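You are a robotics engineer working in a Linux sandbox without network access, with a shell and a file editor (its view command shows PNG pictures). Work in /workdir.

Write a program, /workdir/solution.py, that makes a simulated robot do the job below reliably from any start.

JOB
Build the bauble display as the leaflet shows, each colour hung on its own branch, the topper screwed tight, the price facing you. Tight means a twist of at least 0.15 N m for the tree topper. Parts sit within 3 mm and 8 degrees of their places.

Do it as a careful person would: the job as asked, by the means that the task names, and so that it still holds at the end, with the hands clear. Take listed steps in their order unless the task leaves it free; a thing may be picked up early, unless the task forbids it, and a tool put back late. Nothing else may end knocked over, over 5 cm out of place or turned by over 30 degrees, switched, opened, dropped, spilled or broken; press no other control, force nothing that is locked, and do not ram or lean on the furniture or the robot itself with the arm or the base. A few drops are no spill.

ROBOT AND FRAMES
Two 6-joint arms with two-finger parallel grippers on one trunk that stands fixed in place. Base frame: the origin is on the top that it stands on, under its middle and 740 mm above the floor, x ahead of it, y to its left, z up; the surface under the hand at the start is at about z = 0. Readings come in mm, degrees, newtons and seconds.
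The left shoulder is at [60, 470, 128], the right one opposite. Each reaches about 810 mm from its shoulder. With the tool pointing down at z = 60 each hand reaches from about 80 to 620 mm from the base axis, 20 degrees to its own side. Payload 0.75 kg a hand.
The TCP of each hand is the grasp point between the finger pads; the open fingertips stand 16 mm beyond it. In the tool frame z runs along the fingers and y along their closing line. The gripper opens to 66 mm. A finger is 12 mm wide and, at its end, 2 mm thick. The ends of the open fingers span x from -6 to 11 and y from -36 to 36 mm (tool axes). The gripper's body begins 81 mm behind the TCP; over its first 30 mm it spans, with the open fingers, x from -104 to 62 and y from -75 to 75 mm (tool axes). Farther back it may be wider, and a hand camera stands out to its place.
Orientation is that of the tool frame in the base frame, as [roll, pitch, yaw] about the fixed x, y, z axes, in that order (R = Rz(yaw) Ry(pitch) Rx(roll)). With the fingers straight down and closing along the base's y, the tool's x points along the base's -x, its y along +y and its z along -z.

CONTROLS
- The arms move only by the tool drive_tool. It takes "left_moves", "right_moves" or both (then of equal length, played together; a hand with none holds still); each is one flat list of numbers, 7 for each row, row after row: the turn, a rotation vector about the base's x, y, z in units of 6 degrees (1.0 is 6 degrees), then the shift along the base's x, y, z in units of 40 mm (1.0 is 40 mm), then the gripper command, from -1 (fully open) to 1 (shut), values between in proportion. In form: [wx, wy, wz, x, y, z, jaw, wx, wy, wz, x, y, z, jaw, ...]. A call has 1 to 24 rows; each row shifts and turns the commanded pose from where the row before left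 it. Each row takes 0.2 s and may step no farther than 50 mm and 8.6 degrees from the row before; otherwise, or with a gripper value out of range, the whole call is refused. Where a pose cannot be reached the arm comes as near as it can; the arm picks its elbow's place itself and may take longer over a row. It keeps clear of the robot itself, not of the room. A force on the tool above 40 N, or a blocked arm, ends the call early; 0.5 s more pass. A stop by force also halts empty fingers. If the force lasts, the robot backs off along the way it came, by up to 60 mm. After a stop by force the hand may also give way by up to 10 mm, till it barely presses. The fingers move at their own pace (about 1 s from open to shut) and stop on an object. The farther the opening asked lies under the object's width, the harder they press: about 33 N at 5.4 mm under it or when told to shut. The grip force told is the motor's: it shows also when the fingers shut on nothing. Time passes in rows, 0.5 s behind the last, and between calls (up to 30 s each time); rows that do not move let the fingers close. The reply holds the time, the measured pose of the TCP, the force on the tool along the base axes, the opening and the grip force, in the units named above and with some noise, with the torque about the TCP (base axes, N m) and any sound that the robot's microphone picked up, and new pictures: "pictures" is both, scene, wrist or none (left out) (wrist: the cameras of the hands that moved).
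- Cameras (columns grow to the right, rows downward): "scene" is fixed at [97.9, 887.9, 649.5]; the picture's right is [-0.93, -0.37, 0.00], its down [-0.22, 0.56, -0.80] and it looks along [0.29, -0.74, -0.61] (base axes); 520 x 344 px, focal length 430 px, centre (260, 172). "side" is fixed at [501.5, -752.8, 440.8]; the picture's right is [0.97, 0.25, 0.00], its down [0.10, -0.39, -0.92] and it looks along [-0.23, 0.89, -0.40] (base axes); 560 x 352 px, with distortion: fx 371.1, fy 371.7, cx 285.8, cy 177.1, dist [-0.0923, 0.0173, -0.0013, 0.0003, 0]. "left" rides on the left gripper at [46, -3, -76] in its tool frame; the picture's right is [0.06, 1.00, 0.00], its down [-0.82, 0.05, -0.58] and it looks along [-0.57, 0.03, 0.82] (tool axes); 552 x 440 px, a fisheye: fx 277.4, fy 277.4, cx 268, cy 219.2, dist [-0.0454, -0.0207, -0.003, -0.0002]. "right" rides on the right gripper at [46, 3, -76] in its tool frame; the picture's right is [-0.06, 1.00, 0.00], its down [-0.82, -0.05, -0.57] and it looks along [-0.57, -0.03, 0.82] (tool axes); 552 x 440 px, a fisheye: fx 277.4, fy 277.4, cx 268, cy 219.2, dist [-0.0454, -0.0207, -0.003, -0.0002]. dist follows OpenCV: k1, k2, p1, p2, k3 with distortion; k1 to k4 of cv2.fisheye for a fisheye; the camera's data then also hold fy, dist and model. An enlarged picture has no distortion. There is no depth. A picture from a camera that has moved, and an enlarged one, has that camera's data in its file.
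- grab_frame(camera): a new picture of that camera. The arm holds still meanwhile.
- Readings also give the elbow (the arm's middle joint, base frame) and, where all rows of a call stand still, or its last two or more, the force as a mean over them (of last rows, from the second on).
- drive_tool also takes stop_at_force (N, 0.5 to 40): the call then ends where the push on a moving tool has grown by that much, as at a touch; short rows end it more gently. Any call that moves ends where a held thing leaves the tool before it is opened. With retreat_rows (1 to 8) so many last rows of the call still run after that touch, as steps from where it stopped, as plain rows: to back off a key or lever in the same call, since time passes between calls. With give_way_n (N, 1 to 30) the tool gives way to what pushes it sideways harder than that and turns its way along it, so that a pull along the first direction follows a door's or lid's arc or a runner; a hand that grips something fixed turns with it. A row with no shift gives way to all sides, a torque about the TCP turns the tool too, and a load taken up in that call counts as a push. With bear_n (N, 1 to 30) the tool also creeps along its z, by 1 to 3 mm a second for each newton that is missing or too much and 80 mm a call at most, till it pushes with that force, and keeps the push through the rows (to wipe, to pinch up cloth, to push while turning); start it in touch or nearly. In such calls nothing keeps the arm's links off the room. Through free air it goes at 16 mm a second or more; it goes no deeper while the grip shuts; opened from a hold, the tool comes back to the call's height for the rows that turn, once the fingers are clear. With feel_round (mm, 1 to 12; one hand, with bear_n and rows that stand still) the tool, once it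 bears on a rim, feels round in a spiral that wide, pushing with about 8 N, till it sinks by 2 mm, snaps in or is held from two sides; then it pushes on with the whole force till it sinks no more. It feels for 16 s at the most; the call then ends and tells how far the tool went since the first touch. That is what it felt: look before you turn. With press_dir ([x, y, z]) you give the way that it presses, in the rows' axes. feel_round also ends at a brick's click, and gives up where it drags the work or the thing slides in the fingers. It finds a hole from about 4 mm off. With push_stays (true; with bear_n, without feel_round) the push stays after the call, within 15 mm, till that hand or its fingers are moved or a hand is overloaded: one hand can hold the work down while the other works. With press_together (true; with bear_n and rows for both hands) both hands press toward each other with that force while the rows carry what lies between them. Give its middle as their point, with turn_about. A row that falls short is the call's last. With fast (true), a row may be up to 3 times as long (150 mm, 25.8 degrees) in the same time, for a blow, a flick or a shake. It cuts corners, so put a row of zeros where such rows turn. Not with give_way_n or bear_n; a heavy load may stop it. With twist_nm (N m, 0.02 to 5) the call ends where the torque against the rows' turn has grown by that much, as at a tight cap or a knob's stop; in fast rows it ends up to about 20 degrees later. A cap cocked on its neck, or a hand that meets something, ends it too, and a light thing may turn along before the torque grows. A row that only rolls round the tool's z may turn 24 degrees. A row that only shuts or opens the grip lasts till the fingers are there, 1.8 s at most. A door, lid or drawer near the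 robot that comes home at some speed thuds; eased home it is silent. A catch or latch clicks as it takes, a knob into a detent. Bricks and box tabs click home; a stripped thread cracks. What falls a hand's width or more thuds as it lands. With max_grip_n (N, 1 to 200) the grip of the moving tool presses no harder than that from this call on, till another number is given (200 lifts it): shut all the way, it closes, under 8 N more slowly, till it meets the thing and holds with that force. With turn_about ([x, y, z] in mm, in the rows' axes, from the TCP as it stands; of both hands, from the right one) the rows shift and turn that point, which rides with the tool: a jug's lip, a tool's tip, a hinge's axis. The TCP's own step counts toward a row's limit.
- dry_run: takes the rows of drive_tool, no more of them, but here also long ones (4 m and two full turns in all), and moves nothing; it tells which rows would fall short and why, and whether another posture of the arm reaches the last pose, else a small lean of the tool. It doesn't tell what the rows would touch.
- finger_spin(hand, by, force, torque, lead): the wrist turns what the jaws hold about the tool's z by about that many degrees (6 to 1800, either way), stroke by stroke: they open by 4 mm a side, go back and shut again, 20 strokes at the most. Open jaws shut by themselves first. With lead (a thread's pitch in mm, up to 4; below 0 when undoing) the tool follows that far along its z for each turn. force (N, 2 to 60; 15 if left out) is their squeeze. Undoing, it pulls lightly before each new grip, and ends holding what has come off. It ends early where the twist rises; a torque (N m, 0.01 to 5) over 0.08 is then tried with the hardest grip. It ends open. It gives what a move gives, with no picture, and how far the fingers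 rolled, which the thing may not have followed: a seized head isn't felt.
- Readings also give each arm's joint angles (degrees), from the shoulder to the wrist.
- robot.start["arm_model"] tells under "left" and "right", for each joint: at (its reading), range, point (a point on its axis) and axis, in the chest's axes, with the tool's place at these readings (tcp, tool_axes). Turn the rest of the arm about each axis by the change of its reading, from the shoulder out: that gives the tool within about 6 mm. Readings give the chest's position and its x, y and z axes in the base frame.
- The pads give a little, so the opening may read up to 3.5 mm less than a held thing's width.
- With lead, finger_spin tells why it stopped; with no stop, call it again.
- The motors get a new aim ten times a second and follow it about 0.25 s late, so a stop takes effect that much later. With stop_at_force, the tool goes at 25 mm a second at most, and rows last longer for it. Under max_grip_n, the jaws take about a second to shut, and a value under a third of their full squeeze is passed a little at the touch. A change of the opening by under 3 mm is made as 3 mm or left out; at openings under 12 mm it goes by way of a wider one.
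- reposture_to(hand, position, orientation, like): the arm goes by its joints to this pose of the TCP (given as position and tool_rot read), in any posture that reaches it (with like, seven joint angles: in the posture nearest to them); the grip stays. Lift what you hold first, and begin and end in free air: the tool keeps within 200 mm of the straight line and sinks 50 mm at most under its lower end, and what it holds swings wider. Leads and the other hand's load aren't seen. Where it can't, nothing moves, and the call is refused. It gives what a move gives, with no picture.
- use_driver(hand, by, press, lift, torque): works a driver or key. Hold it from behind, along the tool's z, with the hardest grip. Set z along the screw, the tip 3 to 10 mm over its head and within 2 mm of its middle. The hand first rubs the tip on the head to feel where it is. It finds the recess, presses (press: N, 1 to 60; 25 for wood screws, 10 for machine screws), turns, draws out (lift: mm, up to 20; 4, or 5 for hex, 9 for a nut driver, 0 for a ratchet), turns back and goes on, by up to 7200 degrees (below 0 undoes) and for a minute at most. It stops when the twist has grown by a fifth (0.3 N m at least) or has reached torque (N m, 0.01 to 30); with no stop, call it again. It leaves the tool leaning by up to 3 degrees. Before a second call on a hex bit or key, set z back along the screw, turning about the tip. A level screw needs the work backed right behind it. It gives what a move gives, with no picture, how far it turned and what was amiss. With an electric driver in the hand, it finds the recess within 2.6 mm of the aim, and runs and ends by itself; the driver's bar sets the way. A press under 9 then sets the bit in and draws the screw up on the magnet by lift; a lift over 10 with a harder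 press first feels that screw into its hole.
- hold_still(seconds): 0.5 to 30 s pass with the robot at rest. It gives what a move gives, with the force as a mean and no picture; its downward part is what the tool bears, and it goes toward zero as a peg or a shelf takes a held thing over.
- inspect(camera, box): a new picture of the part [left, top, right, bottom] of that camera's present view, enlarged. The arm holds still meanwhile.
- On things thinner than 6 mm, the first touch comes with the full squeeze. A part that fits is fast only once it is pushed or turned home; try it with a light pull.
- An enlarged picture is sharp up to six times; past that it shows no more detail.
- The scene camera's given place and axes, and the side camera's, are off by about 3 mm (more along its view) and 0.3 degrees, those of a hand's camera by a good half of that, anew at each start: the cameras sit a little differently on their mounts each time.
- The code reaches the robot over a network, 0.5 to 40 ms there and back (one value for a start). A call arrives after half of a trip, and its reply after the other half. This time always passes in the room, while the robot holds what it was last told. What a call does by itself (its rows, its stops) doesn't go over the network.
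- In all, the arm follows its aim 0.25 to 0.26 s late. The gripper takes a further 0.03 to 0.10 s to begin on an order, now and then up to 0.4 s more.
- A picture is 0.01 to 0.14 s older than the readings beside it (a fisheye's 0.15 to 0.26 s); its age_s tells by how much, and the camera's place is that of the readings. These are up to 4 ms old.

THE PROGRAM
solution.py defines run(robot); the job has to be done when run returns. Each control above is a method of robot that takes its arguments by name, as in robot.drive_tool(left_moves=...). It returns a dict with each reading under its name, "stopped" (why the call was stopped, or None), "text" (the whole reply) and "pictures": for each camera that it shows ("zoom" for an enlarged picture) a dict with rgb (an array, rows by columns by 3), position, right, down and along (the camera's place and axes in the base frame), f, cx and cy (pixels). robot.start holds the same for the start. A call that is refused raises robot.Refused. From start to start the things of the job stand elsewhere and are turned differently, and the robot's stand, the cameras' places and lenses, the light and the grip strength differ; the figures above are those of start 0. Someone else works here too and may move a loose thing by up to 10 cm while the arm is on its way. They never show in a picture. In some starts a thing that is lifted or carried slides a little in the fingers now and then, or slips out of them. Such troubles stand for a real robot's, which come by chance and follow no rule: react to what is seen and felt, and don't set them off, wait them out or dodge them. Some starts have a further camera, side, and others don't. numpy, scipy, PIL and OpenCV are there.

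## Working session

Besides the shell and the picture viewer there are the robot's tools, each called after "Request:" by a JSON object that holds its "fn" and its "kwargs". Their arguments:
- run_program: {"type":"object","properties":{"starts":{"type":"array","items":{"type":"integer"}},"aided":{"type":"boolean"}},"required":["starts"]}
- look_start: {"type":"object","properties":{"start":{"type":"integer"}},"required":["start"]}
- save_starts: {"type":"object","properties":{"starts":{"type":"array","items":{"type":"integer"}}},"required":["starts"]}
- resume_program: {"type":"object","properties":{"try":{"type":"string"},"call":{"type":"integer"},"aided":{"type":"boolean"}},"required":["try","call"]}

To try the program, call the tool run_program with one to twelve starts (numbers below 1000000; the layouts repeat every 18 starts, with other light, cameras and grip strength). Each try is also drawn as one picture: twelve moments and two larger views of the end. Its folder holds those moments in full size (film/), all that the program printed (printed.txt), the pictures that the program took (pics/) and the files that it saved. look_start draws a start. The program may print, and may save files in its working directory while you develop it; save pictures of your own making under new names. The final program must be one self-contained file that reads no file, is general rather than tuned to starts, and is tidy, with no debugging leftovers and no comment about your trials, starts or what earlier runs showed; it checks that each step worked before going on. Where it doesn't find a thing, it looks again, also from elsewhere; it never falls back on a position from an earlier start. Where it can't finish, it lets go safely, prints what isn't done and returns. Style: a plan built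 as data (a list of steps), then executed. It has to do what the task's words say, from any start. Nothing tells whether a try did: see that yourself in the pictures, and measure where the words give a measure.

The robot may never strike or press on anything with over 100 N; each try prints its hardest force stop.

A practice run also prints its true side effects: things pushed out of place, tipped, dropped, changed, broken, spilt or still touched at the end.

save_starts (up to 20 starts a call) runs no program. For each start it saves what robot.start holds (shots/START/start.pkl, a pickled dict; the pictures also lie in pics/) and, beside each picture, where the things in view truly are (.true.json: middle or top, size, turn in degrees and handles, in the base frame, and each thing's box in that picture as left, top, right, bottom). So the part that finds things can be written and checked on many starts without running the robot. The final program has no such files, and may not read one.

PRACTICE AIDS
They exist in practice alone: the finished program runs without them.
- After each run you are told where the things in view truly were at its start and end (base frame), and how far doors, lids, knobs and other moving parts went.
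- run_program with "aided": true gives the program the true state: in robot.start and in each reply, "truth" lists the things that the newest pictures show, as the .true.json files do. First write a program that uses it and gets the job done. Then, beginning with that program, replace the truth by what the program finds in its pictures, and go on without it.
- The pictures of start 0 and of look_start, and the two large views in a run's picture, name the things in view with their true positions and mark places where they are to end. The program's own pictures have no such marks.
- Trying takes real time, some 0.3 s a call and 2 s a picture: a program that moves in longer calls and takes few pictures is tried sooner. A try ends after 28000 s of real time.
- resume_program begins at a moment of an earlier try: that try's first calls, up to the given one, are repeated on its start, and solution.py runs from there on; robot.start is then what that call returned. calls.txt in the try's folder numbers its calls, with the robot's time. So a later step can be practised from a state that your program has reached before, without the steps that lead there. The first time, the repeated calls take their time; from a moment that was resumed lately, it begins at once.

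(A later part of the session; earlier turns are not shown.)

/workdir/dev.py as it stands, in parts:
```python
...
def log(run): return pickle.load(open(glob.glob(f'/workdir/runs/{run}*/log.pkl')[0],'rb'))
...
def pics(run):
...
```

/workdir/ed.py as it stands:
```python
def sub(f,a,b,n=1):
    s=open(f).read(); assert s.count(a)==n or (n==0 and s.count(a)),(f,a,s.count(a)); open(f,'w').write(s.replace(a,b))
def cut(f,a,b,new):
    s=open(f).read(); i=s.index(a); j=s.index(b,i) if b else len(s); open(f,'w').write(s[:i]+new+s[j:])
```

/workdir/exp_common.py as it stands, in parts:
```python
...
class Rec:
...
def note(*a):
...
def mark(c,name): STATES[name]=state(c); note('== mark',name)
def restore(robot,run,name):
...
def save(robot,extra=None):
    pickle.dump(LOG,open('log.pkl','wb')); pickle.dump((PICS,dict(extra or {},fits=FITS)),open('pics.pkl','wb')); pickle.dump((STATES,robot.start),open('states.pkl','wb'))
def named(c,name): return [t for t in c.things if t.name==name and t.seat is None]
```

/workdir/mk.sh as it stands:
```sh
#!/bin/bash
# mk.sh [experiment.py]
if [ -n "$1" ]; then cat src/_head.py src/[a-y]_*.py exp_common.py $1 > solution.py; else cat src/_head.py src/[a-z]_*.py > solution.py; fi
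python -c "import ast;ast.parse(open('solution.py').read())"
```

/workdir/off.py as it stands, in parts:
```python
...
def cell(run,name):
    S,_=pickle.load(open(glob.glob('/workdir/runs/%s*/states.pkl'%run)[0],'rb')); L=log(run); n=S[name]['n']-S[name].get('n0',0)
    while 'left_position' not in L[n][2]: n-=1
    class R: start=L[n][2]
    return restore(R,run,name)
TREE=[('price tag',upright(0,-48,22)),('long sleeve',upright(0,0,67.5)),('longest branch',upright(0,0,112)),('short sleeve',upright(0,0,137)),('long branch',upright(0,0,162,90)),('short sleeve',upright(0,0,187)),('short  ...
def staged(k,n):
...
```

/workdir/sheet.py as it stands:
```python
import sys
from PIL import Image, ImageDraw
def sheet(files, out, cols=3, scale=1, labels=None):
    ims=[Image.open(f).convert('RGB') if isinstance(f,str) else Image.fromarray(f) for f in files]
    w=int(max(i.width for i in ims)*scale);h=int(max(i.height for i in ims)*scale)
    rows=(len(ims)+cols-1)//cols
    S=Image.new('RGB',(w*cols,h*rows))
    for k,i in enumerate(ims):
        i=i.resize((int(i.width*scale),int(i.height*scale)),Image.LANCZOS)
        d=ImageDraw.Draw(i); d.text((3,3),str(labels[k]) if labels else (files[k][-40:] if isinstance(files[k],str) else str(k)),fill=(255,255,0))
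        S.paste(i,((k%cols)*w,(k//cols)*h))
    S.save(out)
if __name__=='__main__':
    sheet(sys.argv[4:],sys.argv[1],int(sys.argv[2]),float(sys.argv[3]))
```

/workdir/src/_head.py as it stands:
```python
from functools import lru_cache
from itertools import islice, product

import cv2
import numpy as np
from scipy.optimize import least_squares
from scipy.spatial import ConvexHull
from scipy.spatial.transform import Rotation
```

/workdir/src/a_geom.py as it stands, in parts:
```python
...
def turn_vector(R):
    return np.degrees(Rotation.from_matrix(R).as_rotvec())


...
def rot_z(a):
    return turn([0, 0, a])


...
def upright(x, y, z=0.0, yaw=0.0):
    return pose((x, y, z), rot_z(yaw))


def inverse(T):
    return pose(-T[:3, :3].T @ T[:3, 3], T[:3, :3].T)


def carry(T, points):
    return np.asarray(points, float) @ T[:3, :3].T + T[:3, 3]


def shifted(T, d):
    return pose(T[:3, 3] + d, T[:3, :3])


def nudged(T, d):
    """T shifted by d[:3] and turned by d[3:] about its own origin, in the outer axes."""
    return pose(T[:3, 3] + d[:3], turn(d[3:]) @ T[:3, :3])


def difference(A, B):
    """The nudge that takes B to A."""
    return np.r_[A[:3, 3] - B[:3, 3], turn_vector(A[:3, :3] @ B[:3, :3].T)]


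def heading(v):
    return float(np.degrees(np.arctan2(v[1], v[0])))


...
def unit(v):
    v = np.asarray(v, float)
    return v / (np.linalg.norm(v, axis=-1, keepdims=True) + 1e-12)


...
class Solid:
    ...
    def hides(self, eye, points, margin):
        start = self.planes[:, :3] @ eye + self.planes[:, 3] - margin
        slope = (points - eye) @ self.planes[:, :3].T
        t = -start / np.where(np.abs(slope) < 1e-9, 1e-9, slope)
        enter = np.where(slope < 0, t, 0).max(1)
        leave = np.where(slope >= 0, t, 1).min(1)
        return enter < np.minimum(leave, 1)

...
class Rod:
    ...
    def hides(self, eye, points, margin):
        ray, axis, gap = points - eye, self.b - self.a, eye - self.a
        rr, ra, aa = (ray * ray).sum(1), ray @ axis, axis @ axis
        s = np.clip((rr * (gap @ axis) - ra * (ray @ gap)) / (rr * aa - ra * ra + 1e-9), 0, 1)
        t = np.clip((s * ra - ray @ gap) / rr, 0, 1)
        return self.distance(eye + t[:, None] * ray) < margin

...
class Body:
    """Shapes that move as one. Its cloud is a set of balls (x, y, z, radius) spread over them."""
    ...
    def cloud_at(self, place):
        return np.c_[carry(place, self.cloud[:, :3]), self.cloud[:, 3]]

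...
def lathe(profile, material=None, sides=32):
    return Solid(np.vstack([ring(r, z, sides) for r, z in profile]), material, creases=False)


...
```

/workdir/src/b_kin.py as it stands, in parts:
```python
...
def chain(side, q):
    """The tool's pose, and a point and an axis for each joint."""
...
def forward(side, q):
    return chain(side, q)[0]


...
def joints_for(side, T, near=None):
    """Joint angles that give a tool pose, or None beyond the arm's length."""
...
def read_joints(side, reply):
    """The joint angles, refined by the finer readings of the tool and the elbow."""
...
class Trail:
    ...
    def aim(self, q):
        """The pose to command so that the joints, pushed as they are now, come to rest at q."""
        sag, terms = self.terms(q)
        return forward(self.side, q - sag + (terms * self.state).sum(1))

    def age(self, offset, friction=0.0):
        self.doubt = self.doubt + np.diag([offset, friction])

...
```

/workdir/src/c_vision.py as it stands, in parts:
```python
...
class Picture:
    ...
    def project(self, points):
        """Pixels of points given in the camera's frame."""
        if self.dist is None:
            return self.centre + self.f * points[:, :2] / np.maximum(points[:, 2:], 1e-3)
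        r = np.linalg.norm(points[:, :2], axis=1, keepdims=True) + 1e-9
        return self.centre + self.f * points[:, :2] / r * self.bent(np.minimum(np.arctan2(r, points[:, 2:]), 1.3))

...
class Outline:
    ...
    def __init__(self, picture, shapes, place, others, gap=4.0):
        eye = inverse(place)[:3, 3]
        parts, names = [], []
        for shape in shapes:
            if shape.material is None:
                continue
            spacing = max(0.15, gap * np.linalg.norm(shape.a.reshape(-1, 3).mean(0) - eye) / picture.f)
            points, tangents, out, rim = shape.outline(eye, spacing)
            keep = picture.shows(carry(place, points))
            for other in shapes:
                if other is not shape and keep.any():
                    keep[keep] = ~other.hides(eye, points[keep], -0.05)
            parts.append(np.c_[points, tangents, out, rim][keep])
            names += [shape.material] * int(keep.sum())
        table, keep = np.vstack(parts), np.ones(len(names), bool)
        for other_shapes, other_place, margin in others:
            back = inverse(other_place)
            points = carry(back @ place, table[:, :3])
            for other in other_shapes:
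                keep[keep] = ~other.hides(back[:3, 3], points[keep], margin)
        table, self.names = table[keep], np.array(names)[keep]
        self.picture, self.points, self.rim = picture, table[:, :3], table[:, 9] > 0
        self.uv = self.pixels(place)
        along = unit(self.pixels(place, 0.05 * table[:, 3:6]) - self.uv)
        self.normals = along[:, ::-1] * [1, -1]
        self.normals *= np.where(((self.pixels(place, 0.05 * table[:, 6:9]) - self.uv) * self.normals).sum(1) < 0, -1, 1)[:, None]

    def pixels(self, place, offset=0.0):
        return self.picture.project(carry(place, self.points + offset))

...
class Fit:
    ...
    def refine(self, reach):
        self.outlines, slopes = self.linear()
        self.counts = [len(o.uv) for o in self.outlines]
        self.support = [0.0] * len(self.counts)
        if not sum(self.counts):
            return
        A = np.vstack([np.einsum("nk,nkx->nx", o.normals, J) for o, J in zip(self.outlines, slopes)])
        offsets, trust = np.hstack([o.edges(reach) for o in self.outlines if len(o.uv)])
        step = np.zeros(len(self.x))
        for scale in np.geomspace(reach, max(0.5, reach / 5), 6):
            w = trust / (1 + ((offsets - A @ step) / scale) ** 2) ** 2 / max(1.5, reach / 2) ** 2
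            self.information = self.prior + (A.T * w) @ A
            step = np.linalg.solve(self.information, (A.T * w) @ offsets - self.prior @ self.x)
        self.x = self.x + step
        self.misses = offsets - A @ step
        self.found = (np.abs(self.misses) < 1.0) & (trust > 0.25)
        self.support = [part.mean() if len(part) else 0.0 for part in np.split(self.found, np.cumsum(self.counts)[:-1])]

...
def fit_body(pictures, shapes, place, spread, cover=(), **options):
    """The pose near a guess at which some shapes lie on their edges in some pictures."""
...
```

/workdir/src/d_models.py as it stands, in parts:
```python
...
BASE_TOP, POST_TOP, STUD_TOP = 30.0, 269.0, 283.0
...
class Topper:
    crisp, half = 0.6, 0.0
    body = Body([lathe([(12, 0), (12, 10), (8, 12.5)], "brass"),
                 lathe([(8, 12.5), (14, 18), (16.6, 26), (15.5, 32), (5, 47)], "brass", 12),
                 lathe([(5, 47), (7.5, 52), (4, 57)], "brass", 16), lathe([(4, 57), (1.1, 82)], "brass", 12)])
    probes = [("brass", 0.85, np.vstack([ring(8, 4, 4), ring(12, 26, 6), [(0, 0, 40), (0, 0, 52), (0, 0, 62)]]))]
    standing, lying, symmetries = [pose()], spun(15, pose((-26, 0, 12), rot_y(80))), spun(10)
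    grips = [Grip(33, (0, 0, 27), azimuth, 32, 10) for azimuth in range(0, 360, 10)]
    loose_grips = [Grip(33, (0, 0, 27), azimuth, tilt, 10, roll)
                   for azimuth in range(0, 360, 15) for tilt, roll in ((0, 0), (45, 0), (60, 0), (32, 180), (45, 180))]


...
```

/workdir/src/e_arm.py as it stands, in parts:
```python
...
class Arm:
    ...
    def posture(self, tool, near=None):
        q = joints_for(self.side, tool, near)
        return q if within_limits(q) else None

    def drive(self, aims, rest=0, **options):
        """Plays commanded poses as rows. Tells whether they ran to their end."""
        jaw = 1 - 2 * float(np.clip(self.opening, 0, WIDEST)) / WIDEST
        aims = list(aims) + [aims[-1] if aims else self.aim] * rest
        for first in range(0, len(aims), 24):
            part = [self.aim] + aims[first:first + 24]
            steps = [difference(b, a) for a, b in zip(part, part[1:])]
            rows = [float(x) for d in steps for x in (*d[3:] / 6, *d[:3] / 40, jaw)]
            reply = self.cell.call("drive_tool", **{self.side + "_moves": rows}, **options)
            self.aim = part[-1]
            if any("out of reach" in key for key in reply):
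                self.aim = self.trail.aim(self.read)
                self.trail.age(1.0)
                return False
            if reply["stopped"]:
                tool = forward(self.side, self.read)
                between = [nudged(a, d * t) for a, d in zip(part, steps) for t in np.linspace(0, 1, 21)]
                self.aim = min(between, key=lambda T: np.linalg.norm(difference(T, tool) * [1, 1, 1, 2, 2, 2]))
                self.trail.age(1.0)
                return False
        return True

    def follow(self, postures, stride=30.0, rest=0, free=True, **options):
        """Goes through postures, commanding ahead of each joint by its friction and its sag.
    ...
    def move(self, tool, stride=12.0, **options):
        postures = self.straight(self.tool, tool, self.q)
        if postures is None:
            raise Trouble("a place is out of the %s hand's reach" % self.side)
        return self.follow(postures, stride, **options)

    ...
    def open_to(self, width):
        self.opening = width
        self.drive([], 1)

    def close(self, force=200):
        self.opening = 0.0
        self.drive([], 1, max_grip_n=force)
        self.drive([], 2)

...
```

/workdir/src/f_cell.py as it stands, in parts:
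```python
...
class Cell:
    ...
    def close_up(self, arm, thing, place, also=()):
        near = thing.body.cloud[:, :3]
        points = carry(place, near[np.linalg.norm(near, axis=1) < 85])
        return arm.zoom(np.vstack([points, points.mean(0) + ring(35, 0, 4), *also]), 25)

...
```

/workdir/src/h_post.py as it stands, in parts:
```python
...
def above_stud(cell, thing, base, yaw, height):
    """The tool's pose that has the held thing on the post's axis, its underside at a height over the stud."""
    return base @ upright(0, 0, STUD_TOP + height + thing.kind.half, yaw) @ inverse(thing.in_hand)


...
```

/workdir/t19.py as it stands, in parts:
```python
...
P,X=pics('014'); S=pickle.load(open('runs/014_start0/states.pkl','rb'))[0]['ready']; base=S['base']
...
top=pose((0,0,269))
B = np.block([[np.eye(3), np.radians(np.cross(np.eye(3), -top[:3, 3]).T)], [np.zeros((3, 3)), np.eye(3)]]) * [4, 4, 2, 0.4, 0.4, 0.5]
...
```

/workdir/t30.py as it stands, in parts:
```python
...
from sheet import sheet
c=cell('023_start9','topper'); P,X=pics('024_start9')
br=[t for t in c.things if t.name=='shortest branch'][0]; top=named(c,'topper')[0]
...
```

View /workdir/v/a.png

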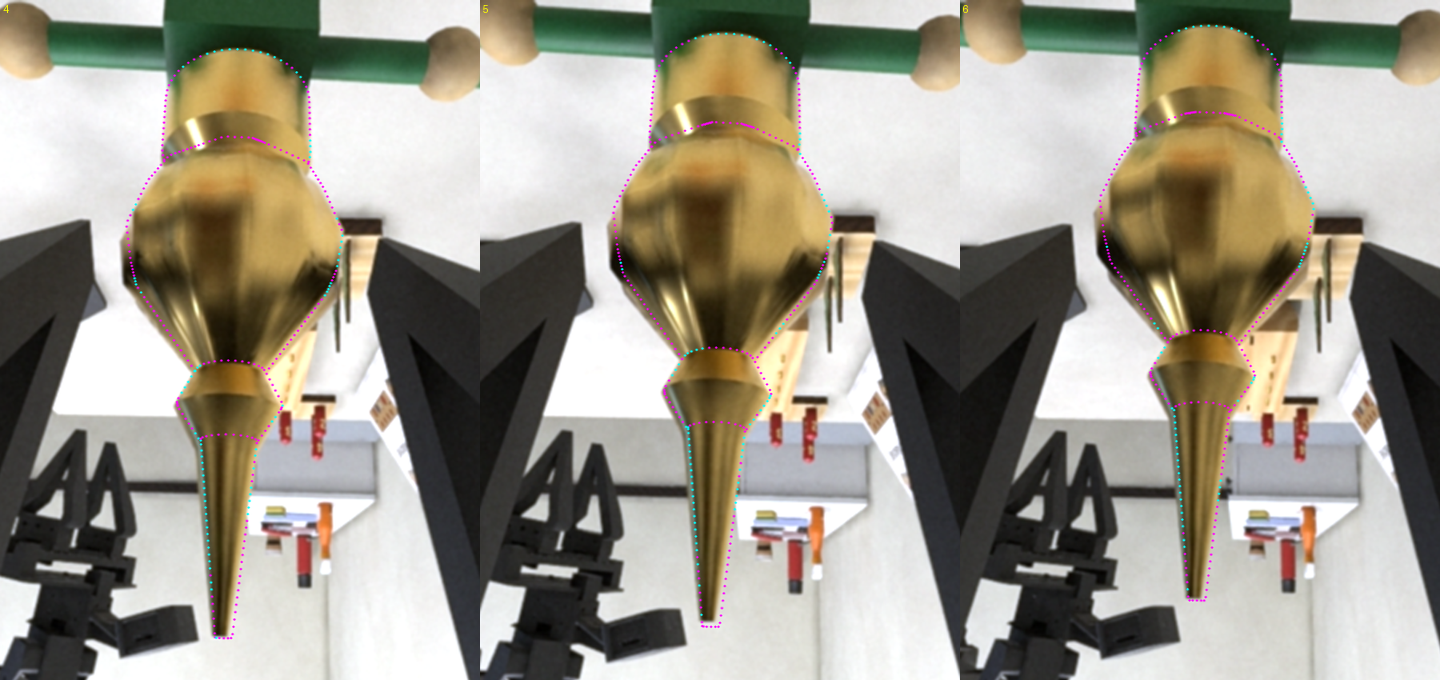

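```bash
cd /workdir && cat > t31.py <<'EOF'
from off import *
from sheet import sheet
c=cell('023_start9','topper'); P,X=pics('024_start9')
br=[t for t in c.things if t.name=='shortest branch'][0]; top=named(c,'topper')[0]
ims=[]
# rectified side views on the plane through the axis
for i,h in ((4,4.4),(7,2.4)):
    p=P[i]; g=c.base@upright(0,0,274)
    pl,f=fit_body([p],br.body.shapes,br.place,[3,3,3,.5,.5,1],[(top.body.shapes,g)],slide=10)
    o=carry(pl,(0,0,7+h)); eye=p.camera[:3,3]; side=unit(np.cross(o-eye,[0,0,1])); print(eye-o)
    S=10; zs=np.arange(86,-8,-1/S); xs=np.arange(-22,22,1/S)
    pts=o+zs[:,None,None]*np.array([0,0,1.])+xs[None,:,None]*side
    uv=p.project(carry(inverse(p.camera),pts.reshape(-1,3))).reshape(len(zs),len(xs),2)
    im=np.clip(cv2.remap(P.raw[i][0]['rgb'],uv.astype(np.float32),None,cv2.INTER_CUBIC),0,255).astype(np.uint8).copy()
    for z in range(0,86,5):
        y=int((86-z)*S); cv2.line(im,(0,y),(440,y),(255,0,0) if z%10==0 else (0,160,255),1); cv2.putText(im,str(z),(0,y-2),0,.4,(255,0,0))
    for x in range(-20,21,5): cv2.line(im,(int((x+22)*S),0),(int((x+22)*S),940),(0,160,255),1)
    ims.append(im)
sheet(ims,'v/a.png',2,1,[4,7])
EOF
python t31.py; grep topper runs/023_start9/notes.txt
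```

```text
[ 2.4 83.4 76.9]
[ 2.7 84.4 83.9]
448 match topper pic85 sup 0.35/319 [1.6 1.2 1.2 0.3 -0.0 -2.3]
451 match topper pic86 sup 0.43/326 [0.4 0.5 0.7 -0.1 -0.2 0.0]
456 take topper [-0.5 -0.3 1.5] 30.8
459 match topper pic87 sup 0.42/275 [1.4 -1.6 -1.0 1.1 1.5 0.1]
459 == mark topper
```

View /workdir/v/a.png

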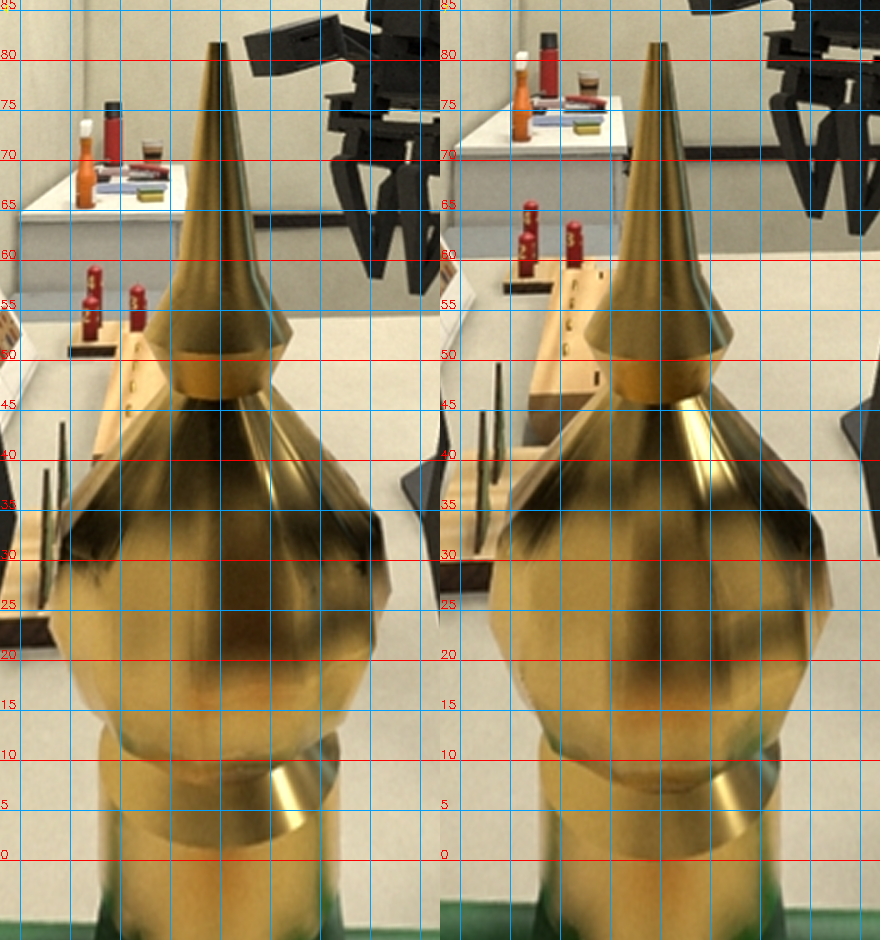

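```bash
cd /workdir && cat > p.py <<'EOF'
from ed import *
cut('src/d_models.py','    body = Body([lathe([(12, 0)','    probes = [("brass", 0.85','''    body = Body([lathe([(12, 0), (12, 10), (8, 12.5)], "brass"),
                 lathe([(8, 12.5), (14, 18), (16.7, 26), (15, 33.5), (5, 47.3)], "brass", 20),
                 lathe([(5, 47.3), (7.3, 52.5), (3.9, 58)], "brass", 16), lathe([(3.9, 58), (0.9, 82)], "brass", 12)])
''')
sub('src/c_vision.py','''                if other is not shape and keep.any():
                    keep[keep] = ~other.hides(eye, points[keep], -0.05)
''','''                if other is not shape and keep.any():
                    beyond = (rim[keep, None] & (other.material == shape.material)) * (points[keep] - eye)
                    keep[keep] = ~other.hides(eye, points[keep] + beyond, -0.05)
''')
sub('src/c_vision.py','''        self.uv = self.pixels(place)
''','''        self.uv = self.pixels(place)
        self.tolerance = np.clip(0.3 * picture.f / np.linalg.norm(self.points - eye, axis=1), 1, 2)
''')
sub('src/c_vision.py','''        self.misses = offsets - A @ step
        self.found = (np.abs(self.misses) < 1.0) & (trust > 0.25)
''','''        self.found = (np.abs(offsets - A @ step) < np.hstack([o.tolerance for o in self.outlines])) & (trust > 0.25)
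''')
EOF
python p.py; cat > e9.py <<'EOF'
def run(robot):
    robot=Rec(robot)
    try:
        c=restore(robot,'024_start9','k8'); a=c.left; t=a.held; seat=upright(0,0,269); yaw=130; base=shifted(c.base,[0.3,-1,0])
        def tool(y,h): return above_stud(c,t,base,y,h)
        def where(s):
            now=inverse(base)@a.tool@t.in_hand
            note(s,now[:3,3]-[0,0,STUD_TOP],turn_vector(now[:3,:3]@rot_z(-heading(now[:,0])))[:2],heading(now[:,0]),c.reply['left_contact_force'],np.array(c.reply['left_ft_torque'])*10,a.width,c.reply['stopped'] or '',[ (k,v) for k,v in c.reply.items() if 'sound' in k or 'hear' in k]); return heading(now[:,0])
        def arc(y0,y1,h0,h1,stride=20,**o):
            qs=[]; q=a.q
            for s in np.linspace(0,1,2+int(abs(y1-y0)/7.5))[1:]:
                q=a.posture(tool(y0+(y1-y0)*s,h0+(h1-h0)*s),q); qs.append(q)
            return a.follow(qs,stride,**o)
        br=named(c,'shortest branch') or [x for x in c.things if x.name=='shortest branch']; br=br[0]
        def look():
            g=base@upright(0,0,270); p=c.close_up(a,t,g,[br.body.cloud_at(br.place)[:,:3]])
            pl,f=fit_body([p],br.body.shapes,br.place,[3,3,3,.5,.5,3],[(t.body.shapes,g)],slide=10)
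            tp,f2=fit_body([p],t.body.shapes,pl@upright(0,0,9),[.7,.7,4,1,1,.1],slide=15)
            note('gap',[p],f2,carry(inverse(pl),tp[:3,3])-[0,0,7],difference(pl,br.place))
        a.open_to(45); a.move(tool(yaw,-13)); look()
        for k in range(8):
            a.close(); where('shut'); ok=True
            for y in range(yaw,yaw-90,-30):
                ok=arc(y,y-30,-14,-14,8,free=False,twist_nm=0.2,rest=1); now=where(' turned')
                if not ok: break
            if not ok: mark(c,'tight'); print(c.reply['text'])
            a.open_to(45); look()
            if not ok: break
            arc(now,yaw,-13,-13)
    except Exception: print(traceback.format_exc()[-500:])
    finally: save(robot)
EOF
./mk.sh e9.py; python t30.py; tail -3 runs/024_start9/calls.txt | cut -c1-150
```

```text
4 [-1.2 -0.9  0.7  0.2  0.1  0.2] [np.float64(0.8679245283018868)] topper over hub top [ 0.1 -0.2  4.4] 1.1863824071088727 [np.float64(0.3875)]
5 [-0.8 -0.8  0.5  0.1  0.1  0.1] [np.float64(0.8763440860215054)] topper over hub top [-0.   0.1  4.4] 0.5321534047979909 [np.float64(0.37083333333333335)]
6 [-0.7 -0.8  0.7  0.1  0.1  0.1] [np.float64(0.9)] topper over hub top [-0.1 -0.3  3.2] 0.5760248594672809 [np.float64(0.3771186440677966)]
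7 [-0.6 -0.9  1.1  0.   0.1  0.1] [np.float64(0.8620689655172413)] topper over hub top [ 0.  -0.3  2.2] 0.5399250978130732 [np.float64(0.4345991561181435)]
518 762.4 s drive_tool
519 763.5 s drive_tool
520 764.5 s drive_tool
```

Request:
{"fn": "resume_program", "kwargs": {"try": "024_start9", "call": 520}}

```text
start 9: the program ran to its end; ended at 974 s after 79 calls; force stops 0; side effects: none; picture: runs/025_start9/film.png
truly, at the start (base frame, mm): marble base middle [356.0, 136.0, 141.0], turned -94.0 degrees; long sleeve middle [446.0, -6.0, 38.0], turned -89.0 degrees; longest branch middle [407.0, -261.0, 7.0], turned 5.0 degrees; hooked bauble middle [278.0, 467.0, 47.0], turned -94.0 degrees; hooked bauble middle [333.0, 403.0, 47.0], turned -94.0 degrees; hooked bauble middle [328.0, 343.0, 47.0], turned -94.0 degrees; hooked bauble middle [457.0, 453.0, 47.0], turned -94.0 degrees; short sleeve middle [194.0, 213.0, 18.0], turned -110.0 degrees; long branch middle [315.0, -177.0, 7.0], turned -10.0 degrees; hooked bauble middle [269.0, 348.0, 47.0], turned -94.0 degrees; hooked bauble middle [398.0, 458.0, 47.0], turned -94.0 degrees; short sleeve middle [192.0, 168.0, 18.0], turned -110.0 degrees; short branch middle [360.0, -91.0, 7.0], turned 1.0 degrees; hooked bauble middle [338.0, 463.0, 47.0], turned -94.0 degrees; hooked bauble middle [388.0, 338.0, 47.0], turned -94.0 degrees; short sleeve middle [287.0, 267.0, 18.0], turned -86.0 degrees
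truly, at the end (base frame, mm): marble base middle [359.0, 137.0, 141.0], turned -97.0 degrees; long sleeve middle [359.0, 137.0, 68.0], turned -172.0 degrees; longest branch middle [359.0, 137.0, 112.0], turned 83.0 degrees; hooked bauble middle [278.0, 467.0, 47.0], turned -94.0 degrees; hooked bauble middle [333.0, 403.0, 47.0], turned -94.0 degrees; hooked bauble middle [328.0, 343.0, 47.0], turned -94.0 degrees; hooked bauble middle [457.0, 453.0, 47.0], turned -94.0 degrees; short sleeve middle [359.0, 137.0, 237.0], turned 171.0 degrees; long branch middle [359.0, 137.0, 162.0], turned 173.0 degrees; hooked bauble middle [268.0, 348.0, 47.0], turned -94.0 degrees; hooked bauble middle [397.0, 458.0, 47.0], turned -94.0 degrees; short sleeve middle [359.0, 137.0, 187.0], turned 163.0 degrees; short branch middle [359.0, 137.0, 212.0], turned -98.0 degrees; hooked bauble middle [337.0, 463.0, 47.0], turned -94.0 degrees; hooked bauble middle [388.0, 338.0, 47.0], turned -94.0 degrees; short sleeve middle [360.0, 137.0, 137.0], turned -168.0 degrees
```

```bash
cd /workdir && cat runs/025_start9/notes.txt | cut -c1-190
```

```text
524 gap pic2 sup 0.59/192 [-0.4 -0.2 3.2] [-0.4 -0.8 1.0 -0.0 0.0 -0.5]
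526 shut [-0.1 -0.2 -12.5] [-0.2 0.1] 130.0 [6.5 -13.5 7.2] [2.2 1.1 2.5] 30.0  []
527  turned [0.1 0.1 -12.7] [0.5 0.0] 100.1 [6.9 -12.6 9.2] [3.7 2.3 1.6] 30.0  []
528  turned [0.3 0.2 -12.9] [0.3 0.2] 69.9 [-12.0 10.1 -1.2] [-3.3 -3.5 1.5] 30.0  []
529  turned [0.6 -0.2 -12.8] [0.5 -0.3] 39.8 [-11.8 6.5 -0.9] [-1.6 -3.4 2.6] 30.0  []
532 gap pic3 sup 0.50/207 [0.3 -0.2 2.2] [-0.6 -0.6 1.1 0.2 0.1 -0.2]
536 shut [-0.3 0.9 -12.7] [-0.1 0.4] 130.4 [-3.2 5.7 -0.4] [2.2 0.4 0.9] 30.0  []
537  turned [0.7 0.9 -12.5] [0.7 -0.3] 100.1 [9.2 -15.2 8.8] [2.9 2.3 1.3] 30.0  []
538  turned [1.2 0.2 -12.7] [0.3 -0.2] 70.1 [-7.4 5.4 -6.0] [-2.6 -2.3 1.4] 30.0  []
539  turned [1.3 -0.5 -12.8] [0.4 -0.1] 39.2 [-13.5 7.6 -4.6] [-3.0 -4.8 2.2] 29.6  []
542 gap pic4 sup 0.48/206 [0.3 -0.2 1.9] [-0.4 -0.7 1.1 0.2 0.1 -0.3]
546 shut [0.6 0.8 -11.9] [0.2 0.0] 130.3 [0.6 5.3 -0.3] [-2.9 -0.8 -2.2] 30.4  []
547  turned [0.1 -0.1 -11.7] [0.7 -0.5] 100.0 [6.4 -10.8 6.1] [1.9 0.9 1.1] 30.4  []
548  turned [1.1 -0.2 -12.2] [0.4 -0.3] 69.9 [-7.9 5.6 0.1] [-2.6 -3.4 1.4] 30.4  []
549  turned [1.6 -0.9 -11.9] [0.4 -0.6] 40.2 [-10.8 5.8 0.1] [-1.6 -1.9 1.7] 30.0  []
552 gap pic5 sup 0.49/209 [0.2 -0.3 1.7] [-0.7 -0.8 1.1 0.2 0.0 -0.6]
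555 shut [0.1 -0.7 -14.0] [0.1 0.1] 130.3 [-1.6 6.5 1.4] [-1.5 0.0 -1.5] 30.0  []
556  turned [0.1 -1.0 -14.2] [-0.0 0.1] 99.7 [5.5 -12.0 7.8] [5.4 1.6 1.3] 30.0  []
557  turned [0.1 -0.8 -14.0] [-0.2 0.5] 70.1 [-11.7 9.7 -8.2] [-3.4 -2.9 1.3] 30.0  []
558  turned [-0.2 -0.5 -14.1] [0.1 0.2] 39.7 [-13.4 7.5 -3.9] [-1.1 -3.8 2.5] 30.0  []
561 gap pic6 sup 0.48/208 [0.2 -0.2 1.4] [-0.4 -0.6 1.1 0.1 0.1 -1.0]
565 shut [-0.3 -1.0 -12.3] [-0.2 0.0] 130.4 [-6.3 14.1 -3.5] [-4.6 -0.5 -2.3] 30.4  []
566  turned [-0.4 -1.3 -12.2] [0.2 -0.3] 100.2 [5.7 -12.3 8.2] [3.4 3.0 1.5] 30.4  []
567  turned [-1.3 0.8 -12.1] [0.1 -0.1] 70.4 [-12.2 10.5 -3.2] [-1.6 -1.5 1.0] 30.4  []
568  turned [-2.1 1.1 -11.9] [0.1 -0.2] 40.3 [-12.1 10.5 0.5] [-0.6 0.2 2.4] 30.4  []
571 gap pic7 sup 0.49/214 [0.2 -0.2 1.2] [1.4 0.7 0.9 0.2 0.1 -2.4]
574 shut [-0.9 0.6 -12.1] [-0.2 -0.1] 130.6 [-2.8 5.9 1.0] [0.0 0.4 1.2] 30.4  []
575  turned [-1.5 0.6 -12.2] [0.2 -0.2] 100.3 [6.3 -10.7 8.8] [4.5 1.1 2.0] 30.4  []
576  turned [-1.5 0.8 -12.0] [0.3 -0.2] 70.5 [-10.2 9.0 -0.2] [-3.4 -2.9 1.3] 30.4  []
577  turned [-2.2 1.1 -11.9] [0.3 -0.2] 41.0 [-11.2 8.4 0.6] [-1.2 -0.1 2.6] 30.4  []
580 gap pic8 sup 0.47/208 [0.2 -0.3 0.9] [1.3 0.4 1.1 0.1 0.1 -2.4]
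583 shut [0.4 0.3 -14.0] [0.1 0.1] 130.2 [-5.5 8.3 -1.5] [-1.7 -1.2 -1.0] 30.4  []
584  turned [-1.8 0.1 -14.2] [0.1 -0.0] 100.1 [5.8 -10.8 3.6] [3.8 0.6 1.5] 30.0  []
585  turned [-2.4 0.7 -14.3] [-0.0 0.4] 70.9 [-10.3 9.6 -6.8] [-3.2 -2.0 1.2] 30.0  []
586  turned [-2.5 1.2 -14.4] [0.2 0.4] 40.3 [-14.3 10.3 -4.0] [-1.0 -3.1 2.5] 30.0  []
589 gap pic9 sup 0.49/207 [0.2 -0.3 0.6] [1.5 0.4 1.1 0.1 0.0 -2.5]
592 shut [-0.3 -0.6 -11.8] [0.1 0.3] 130.5 [-2.8 4.6 0.2] [1.2 -0.2 0.3] 30.4  []
593  turned [-2.0 -0.4 -12.2] [0.3 -0.1] 100.2 [6.2 -10.2 8.8] [3.1 2.5 1.1] 30.4  []
594  turned [-2.2 0.5 -11.9] [0.4 -0.0] 71.0 [-11.3 9.1 -7.3] [-2.9 -1.4 1.4] 30.4  []
595  turned [-2.6 1.6 -11.7] [0.4 0.1] 40.6 [-13.2 10.1 -2.1] [-1.3 -0.5 2.3] 30.4  []
598 gap pic10 sup 0.42/209 [0.0 -0.2 0.3] [1.9 0.3 0.8 0.1 0.1 -2.9]
```

```bash
cd /workdir && cat > e9.py <<'EOF'
def run(robot):
    robot=Rec(robot)
    try:
        c=restore(robot,'024_start9','k8'); BASECALL[0]=599; a=c.left; t=a.held; seat=upright(0,0,269); yaw=130; B=[nudged(c.base,np.array([2.5,0.3,0,0,0,-2.9]))]
        a.opening=45; a.trail.push=np.sign(a.posture(above_stud(c,t,B[0],yaw,-13))-a.posture(above_stud(c,t,B[0],yaw-5,-13))); a.aim=a.trail.aim(a.read); a.trail.age(1.0)
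        def tool(y,h): return above_stud(c,t,B[0],y,h)
        def where(s):
            now=inverse(B[0])@a.tool@t.in_hand
            note(s,now[:3,3]-[0,0,STUD_TOP],turn_vector(now[:3,:3]@rot_z(-heading(now[:,0])))[:2],heading(now[:,0]),c.reply['left_contact_force'],np.array(c.reply['left_ft_torque'])*10,a.width,c.reply['stopped'] or '',[ (k,v) for k,v in c.reply.items() if 'sound' in k or 'hear' in k]); return heading(now[:,0])
        def arc(y0,y1,h0,h1,stride=20,**o):
            qs=[]; q=a.q
            for s in np.linspace(0,1,2+int(abs(y1-y0)/7.5))[1:]:
                q=a.posture(tool(y0+(y1-y0)*s,h0+(h1-h0)*s),q); qs.append(q)
            return a.follow(qs,stride,**o)
        br=[x for x in c.things if x.name=='shortest branch'][0]
        def look():
            g=B[0]@upright(0,0,270); at=B[0]@br.seat; p=c.close_up(a,t,g,[br.body.cloud_at(at)[:,:3]])
            pl,f=fit_body([p],br.body.shapes,at,[3,3,3,.5,.5,3],[(t.body.shapes,g)],slide=10)
            tp,f2=fit_body([p],t.body.shapes,pl@upright(0,0,8),[.7,.7,4,1,1,.1],slide=15)
            d=difference(pl,at); note('gap',[p],f2,carry(inverse(pl),tp[:3,3])-[0,0,7],d)
            B[0]=nudged(B[0],d*[1,1,0,0,0,1])
        arc(where('start'),yaw-10,-13,-13);arc(yaw-10,yaw,-13,-13); look(); stops=0
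        for k in range(7):
            a.close(); where('shut'); ok=True
            for y in range(yaw,yaw-90,-15):
                ok=arc(y,y-15,-13,-13,6,free=False,twist_nm=0.2,rest=1); now=where(' turned')
                if not ok: break
            if not ok: stops+=1; mark(c,'tight%d'%stops); note(c.reply['text'][:100])
            a.open_to(45); look()
            if stops==2: break
            arc(now,yaw,-13,-13)
    except Exception: print(traceback.format_exc()[-500:])
    finally: save(robot)
EOF
./mk.sh e9.py; tail -2 runs/025_start9/calls.txt
```

```text
598 968.3 s inspect
599 973.7 s drive_tool
```

Request:
{"fn": "resume_program", "kwargs": {"try": "025_start9", "call": 599}}

```text
start 9: the program ran to its end; ended at 1029 s after 32 calls; force stops 0; side effects: none; picture: runs/026_start9/film.png
truly, at the start (base frame, mm): marble base middle [356.0, 136.0, 141.0], turned -94.0 degrees; long sleeve middle [446.0, -6.0, 38.0], turned -89.0 degrees; longest branch middle [407.0, -261.0, 7.0], turned 5.0 degrees; hooked bauble middle [278.0, 467.0, 47.0], turned -94.0 degrees; hooked bauble middle [333.0, 403.0, 47.0], turned -94.0 degrees; hooked bauble middle [328.0, 343.0, 47.0], turned -94.0 degrees; hooked bauble middle [457.0, 453.0, 47.0], turned -94.0 degrees; short sleeve middle [194.0, 213.0, 18.0], turned -110.0 degrees; long branch middle [315.0, -177.0, 7.0], turned -10.0 degrees; hooked bauble middle [269.0, 348.0, 47.0], turned -94.0 degrees; hooked bauble middle [398.0, 458.0, 47.0], turned -94.0 degrees; short sleeve middle [192.0, 168.0, 18.0], turned -110.0 degrees; short branch middle [360.0, -91.0, 7.0], turned 1.0 degrees; hooked bauble middle [338.0, 463.0, 47.0], turned -94.0 degrees; hooked bauble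 middle [388.0, 338.0, 47.0], turned -94.0 degrees; short sleeve middle [287.0, 267.0, 18.0], turned -86.0 degrees
truly, at the end (base frame, mm): marble base middle [363.0, 142.0, 141.0], turned -104.0 degrees; long sleeve middle [363.0, 142.0, 68.0], turned -179.0 degrees; longest branch middle [363.0, 142.0, 112.0], turned 76.0 degrees; hooked bauble middle [278.0, 467.0, 47.0], turned -94.0 degrees; hooked bauble middle [333.0, 403.0, 47.0], turned -94.0 degrees; hooked bauble middle [328.0, 343.0, 47.0], turned -94.0 degrees; hooked bauble middle [457.0, 453.0, 47.0], turned -94.0 degrees; short sleeve middle [363.0, 142.0, 237.0], turned 160.0 degrees; long branch middle [363.0, 142.0, 162.0], turned 164.0 degrees; hooked bauble middle [268.0, 348.0, 47.0], turned -94.0 degrees; hooked bauble middle [397.0, 458.0, 47.0], turned -94.0 degrees; short sleeve middle [363.0, 142.0, 187.0], turned 153.0 degrees; short branch middle [363.0, 142.0, 212.0], turned -108.0 degrees; hooked bauble middle [337.0, 463.0, 47.0], turned -94.0 degrees; hooked bauble middle [388.0, 338.0, 47.0], turned -94.0 degrees; short sleeve middle [363.0, 142.0, 137.0], turned -175.0 degrees
```

```bash
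cd /workdir && cat runs/026_start9/notes.txt | cut -c1-290; cat runs/026_start9/printed.txt
```

```text
599 start [1.5 -2.1 -12.4] [-0.1 0.2] 132.8 [-4.3 12.9 -9.8] [-3.4 -0.8 -2.6] 45.2  []
603 gap pic2 sup 0.58/190 [-0.4 0.3 1.2] [-0.5 0.1 0.5 -0.0 0.0 -0.4]
605 shut [0.3 0.1 -12.5] [-0.1 0.2] 130.4 [-2.3 2.7 1.9] [3.2 1.2 2.1] 30.4  []
606  turned [-0.1 -0.2 -12.3] [-0.1 0.1] 114.6 [6.3 -13.6 7.1] [4.4 1.4 2.1] 30.4  []
607  turned [-0.2 -0.1 -12.2] [-0.0 0.2] 99.2 [5.3 -11.4 6.8] [6.0 2.3 1.0] 30.4  []
608  turned [-0.5 0.2 -12.6] [-0.1 0.4] 84.7 [-10.8 10.7 -8.2] [-2.2 -2.2 0.7] 30.4  []
609  turned [-0.3 1.3 -12.1] [-0.3 0.6] 69.6 [-12.5 10.1 -10.0] [-1.3 -3.6 1.2] 30.4  []
610  turned [-0.8 0.5 -12.6] [0.1 0.3] 54.1 [-13.8 9.5 -3.7] [-0.7 -3.5 2.6] 30.4  []
611  turned [-0.5 0.5 -12.2] [0.1 0.1] 39.4 [-14.3 8.4 -2.9] [-0.5 -3.7 3.4] 30.4  []
614 gap pic3 sup 0.44/210 [0.4 -0.2 0.2] [0.4 0.4 1.0 0.1 0.1 -4.9]
618 shut [0.1 1.1 -12.0] [-0.1 0.1] 130.0 [-3.4 6.7 -0.9] [0.2 0.2 0.1] 30.4  []
619  turned [-1.0 0.9 -11.9] [-0.1 0.0] 124.9 [-1.9 7.5 -9.0] [-3.7 -2.5 -2.9] 30.4 stopped in row 4 (left hand): the torque grew by the amount asked; the commanded pose is now the measured one []
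619 == mark tight1
619 clock: 1010.6
left_position: [351.2, 128.8, 308.1]
left_tool_rot: [-176.1, 37.4, 165.5]
left_contact
622 gap pic4 sup 0.56/186 [-0.3 -0.1 1.0] [0.6 0.1 0.8 0.0 -0.0 -0.5]
625 shut [-0.1 -0.7 -11.4] [-0.3 -0.4] 125.8 [1.6 -1.4 1.4] [1.2 1.1 0.8] 30.8  []
626  turned [-1.8 -1.5 -11.1] [0.2 -0.6] 110.6 [5.4 -13.7 8.1] [5.2 1.4 2.5] 30.8  []
627  turned [-4.3 0.3 -11.4] [-0.3 -0.3] 96.3 [2.5 -5.4 -2.0] [0.9 -1.8 2.8] 30.8  []
628  turned [-5.5 1.2 -11.4] [-0.7 0.1] 84.6 [0.2 1.3 0.4] [-1.2 -3.3 0.9] 30.8 stopped in row 8 (left hand): the torque grew by the amount asked; the commanded pose is now the measured one []
628 == mark tight2
628 clock: 1026.9
left_position: [358.2, 138.4, 309.4]
left_tool_rot: [-178.8, 37.5, 125.0]
left_contact
631 gap pic5 sup 0.52/156 [0.4 0.2 0.6] [3.2 3.9 0.7 -0.0 0.0 0.3]
```

```bash
cd /workdir && cat > t32.py <<'EOF'
from off import *
np.set_printoptions(precision=2)
for run,n0 in (('025_start9',520),('026_start9',599)):
  for i,(name,k,r) in enumerate(log(run)):
    if name=='drive_tool' and 'twist_nm' in k:
        q=read_joints('left',r); T,pts,axes=chain('left',q); F=np.array(r['left_contact_force']); M=np.array(r['left_ft_torque'])
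        tau=[ax@(M+np.cross((T[:3,3]-p)/1000,F)) for p,ax in zip(pts,axes)]
        print(n0+i,round(heading(T[:3,2])),np.array(tau),r['stopped'] and 'stop' or '')
EOF
python t32.py
```

```text
527 -36 [-1.12 -1.09 -5.16  0.1  -2.94 -0.02] 
528 -62 [-0.95 -2.76  1.97 -0.2   2.19 -0.03] 
529 -89 [-1.8  -2.33  1.58 -0.28  2.14 -0.01] 
537 -36 [-1.12 -0.36 -5.49  0.09 -3.51 -0.04] 
538 -62 [-0.79  0.7   3.28 -0.05  1.82 -0.06] 
539 -90 [-2.11 -1.26  2.99 -0.02  2.63  0.11] 
547 -36 [-0.82 -0.24 -3.88  0.09 -2.52 -0.02] 
548 -62 [-0.9  -2.19  0.72 -0.23  1.12  0.  ] 
549 -89 [-1.78 -2.45  1.18 -0.45  1.98 -0.02] 
556 -36 [-1.45 -0.62 -4.33  0.04 -2.51  0.11] 
557 -62 [-0.99  0.51  4.85 -0.01  2.96 -0.05] 
558 -90 [-2.05 -1.33  2.93  0.02  2.71  0.02] 
566 -36 [-1.44 -0.78 -4.61 -0.16 -2.68 -0.06] 
567 -61 [-0.92 -1.69  3.1  -0.11  2.75 -0.04] 
568 -89 [-0.69 -3.08  1.72 -0.05  2.76 -0.21] 
575 -36 [-0.75 -1.25 -4.75  0.32 -2.58  0.03] 
576 -61 [-0.66 -2.81  1.32 -0.19  1.76 -0.05] 
577 -88 [-0.99 -2.83  1.39 -0.26  2.35 -0.2 ] 
584 -36 [-1.    0.92 -2.68  0.03 -2.05  0.05] 
585 -61 [-0.52  0.15  4.23  0.05  2.69 -0.08] 
586 -89 [-1.48 -1.64  3.33  0.26  3.17 -0.02] 
593 -36 [-0.73 -1.35 -4.73  0.16 -2.54 -0.02] 
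594 -61 [-0.98  0.34  4.53 -0.14  2.88 -0.12] 
595 -88 [-1.18 -2.15  2.66 -0.    3.   -0.16] 
606 -26 [-1.58 -0.02 -4.23  0.17 -2.81  0.04] 
607 -39 [-1.42 -0.19 -3.74 -0.09 -2.2   0.12] 
608 -52 [-0.43  0.62  5.02 -0.07  3.09 -0.03] 
609 -65 [-1.09  1.23  5.72  0.35  3.41  0.07] 
610 -79 [-1.54 -1.66  3.18  0.13  2.94 -0.01] 
611 -93 [-1.95 -1.98  2.68  0.02  2.89 -0.05] 
619 -21 [ 1.25  2.2   4.   -0.24  1.66  0.07] stop
626 -35 [-1.91 -0.48 -4.61 -0.1  -2.78  0.02] 
627 -47 [-0.48  1.88  0.09 -0.07 -0.7  -0.1 ] 
628 -57 [ 0.54 -0.64 -0.39  0.33 -0.27  0.06] stop
```

```bash
cd /workdir && cat > p.py <<'EOF'
from ed import *
cut('src/e_arm.py','''            if reply["stopped"]:''','''                self.trail.age(1.0)
                return False
        return True''','''            if reply["stopped"]:
                self.aim = forward(self.side, self.read)
''')
EOF
python p.py; cat > e9.py <<'EOF'
def run(robot):
    robot=Rec(robot)
    try:
        c=restore(robot,'024_start9','k8'); BASECALL[0]=599; a=c.left; t=a.held; seat=upright(0,0,269); yaw=130; B=[nudged(c.base,np.array([2.5,0.3,0,0,0,-2.9]))]
        a.opening=45; a.trail.push=np.sign(a.posture(above_stud(c,t,B[0],yaw,-13))-a.posture(above_stud(c,t,B[0],yaw-5,-13))); a.aim=a.trail.aim(a.read); a.trail.age(1.0)
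        def tool(y,h): return above_stud(c,t,B[0],y,h)
        def where(s):
            now=inverse(B[0])@a.tool@t.in_hand
            lag=joints_for('left',a.aim,a.read)-joints_for('left',a.trail.aim(a.read),a.read)
            note(s,now[:3,3]-[0,0,STUD_TOP],heading(now[:,0]),c.reply['left_contact_force'],np.array(c.reply['left_ft_torque'])*10,'lag',lag*10,a.width,c.reply['stopped'] or '',[ (k,v) for k,v in c.reply.items() if 'sound' in k or 'hear' in k]); return heading(now[:,0])
        def arc(y0,y1,h0,h1,stride=20,**o):
            qs=[]; q=a.q
            for s in np.linspace(0,1,2+int(abs(y1-y0)/7.5))[1:]:
                q=a.posture(tool(y0+(y1-y0)*s,h0+(h1-h0)*s),q); qs.append(q)
            return a.follow(qs,stride,**o)
        br=[x for x in c.things if x.name=='shortest branch'][0]
        def look():
            g=B[0]@upright(0,0,270); at=B[0]@br.seat; p=c.close_up(a,t,g,[br.body.cloud_at(at)[:,:3]])
            pl,f=fit_body([p],br.body.shapes,at,[3,3,3,.5,.5,8],[(t.body.shapes,g)],slide=30,turns=range(-20,21,4))
            tp,f2=fit_body([p],t.body.shapes,pl@upright(0,0,8),[.7,.7,4,1,1,.1],slide=15)
            d=difference(pl,at); note('gap',[p],f,f2,carry(inverse(pl),tp[:3,3])-[0,0,7],d)
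            B[0]=nudged(B[0],d*[1,1,0,0,0,1])
        arc(where('start'),yaw-10,-13,-13);arc(yaw-10,yaw,-13,-13); look()
        for y in range(yaw,yaw-90,-15): arc(y,y-15,-13,-13,6,rest=1); where(' air')
        arc(yaw-90,yaw,-13,-13)
        for k in range(4):
            a.close(); where('shut'); h=-18
            for y in range(yaw,yaw-(90 if k<2 else 45),-15):
                arc(y,y-15,h,h,6,free=False,rest=1); now=where(' turned')
            a.move(tool(now,-13),free=False); a.open_to(45); look()
            arc(now,yaw,-13,-13)
    except Exception: print(traceback.format_exc()[-500:])
    finally: save(robot)
EOF
./mk.sh e9.py; grep -n "def drive" -A24 src/e_arm.py
```

```text
125:    def drive(self, aims, rest=0, **options):
126-        """Plays commanded poses as rows. Tells whether they ran to their end."""
127-        jaw = 1 - 2 * float(np.clip(self.opening, 0, WIDEST)) / WIDEST
128-        aims = list(aims) + [aims[-1] if aims else self.aim] * rest
129-        for first in range(0, len(aims), 24):
130-            part = [self.aim] + aims[first:first + 24]
131-            steps = [difference(b, a) for a, b in zip(part, part[1:])]
132-            rows = [float(x) for d in steps for x in (*d[3:] / 6, *d[:3] / 40, jaw)]
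133-            reply = self.cell.call("drive_tool", **{self.side + "_moves": rows}, **options)
134-            self.aim = part[-1]
135-            if any("out of reach" in key for key in reply):
136-                self.aim = self.trail.aim(self.read)
137-                self.trail.age(1.0)
138-                return False
139-            if reply["stopped"]:
140-                self.aim = forward(self.side, self.read)
141-                self.trail.age(1.0)
142-                return False
143-        return True
144-
145-    def follow(self, postures, stride=30.0, rest=0, free=True, **options):
146-        """Goes through postures, commanding ahead of each joint by its friction and its sag.
147-
148-        In free air, the miss at the end tells where the command really lies.
149-        """
```

Request:
{"fn": "resume_program", "kwargs": {"try": "025_start9", "call": 599}}

```text
start 9: the program ran to its end; ended at 1093 s after 58 calls; force stops 0; side effects: none; picture: runs/027_start9/film.png
truly, at the start (base frame, mm): marble base middle [356.0, 136.0, 141.0], turned -94.0 degrees; long sleeve middle [446.0, -6.0, 38.0], turned -89.0 degrees; longest branch middle [407.0, -261.0, 7.0], turned 5.0 degrees; hooked bauble middle [278.0, 467.0, 47.0], turned -94.0 degrees; hooked bauble middle [333.0, 403.0, 47.0], turned -94.0 degrees; hooked bauble middle [328.0, 343.0, 47.0], turned -94.0 degrees; hooked bauble middle [457.0, 453.0, 47.0], turned -94.0 degrees; short sleeve middle [194.0, 213.0, 18.0], turned -110.0 degrees; long branch middle [315.0, -177.0, 7.0], turned -10.0 degrees; hooked bauble middle [269.0, 348.0, 47.0], turned -94.0 degrees; hooked bauble middle [398.0, 458.0, 47.0], turned -94.0 degrees; short sleeve middle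 [192.0, 168.0, 18.0], turned -110.0 degrees; short branch middle [360.0, -91.0, 7.0], turned 1.0 degrees; hooked bauble middle [338.0, 463.0, 47.0], turned -94.0 degrees; hooked bauble middle [388.0, 338.0, 47.0], turned -94.0 degrees; short sleeve middle [287.0, 267.0, 18.0], turned -86.0 degrees
truly, at the end (base frame, mm): marble base middle [350.0, 151.0, 141.0], turned -137.0 degrees; long sleeve middle [351.0, 151.0, 68.0], turned 148.0 degrees; longest branch middle [350.0, 151.0, 112.0], turned 43.0 degrees; hooked bauble middle [278.0, 467.0, 47.0], turned -94.0 degrees; hooked bauble middle [333.0, 403.0, 47.0], turned -94.0 degrees; hooked bauble middle [328.0, 343.0, 47.0], turned -94.0 degrees; hooked bauble middle [457.0, 453.0, 47.0], turned -94.0 degrees; short sleeve middle [350.0, 151.0, 237.0], turned 125.0 degrees; long branch middle [350.0, 151.0, 162.0], turned 130.0 degrees; hooked bauble middle [268.0, 348.0, 47.0], turned -94.0 degrees; hooked bauble middle [397.0, 458.0, 47.0], turned -94.0 degrees; short sleeve middle [350.0, 151.0, 187.0], turned 119.0 degrees; short branch middle [350.0, 151.0, 212.0], turned -142.0 degrees; hooked bauble middle [337.0, 463.0, 47.0], turned -94.0 degrees; hooked bauble middle [388.0, 338.0, 47.0], turned -94.0 degrees; short sleeve middle [351.0, 151.0, 137.0], turned 151.0 degrees
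```

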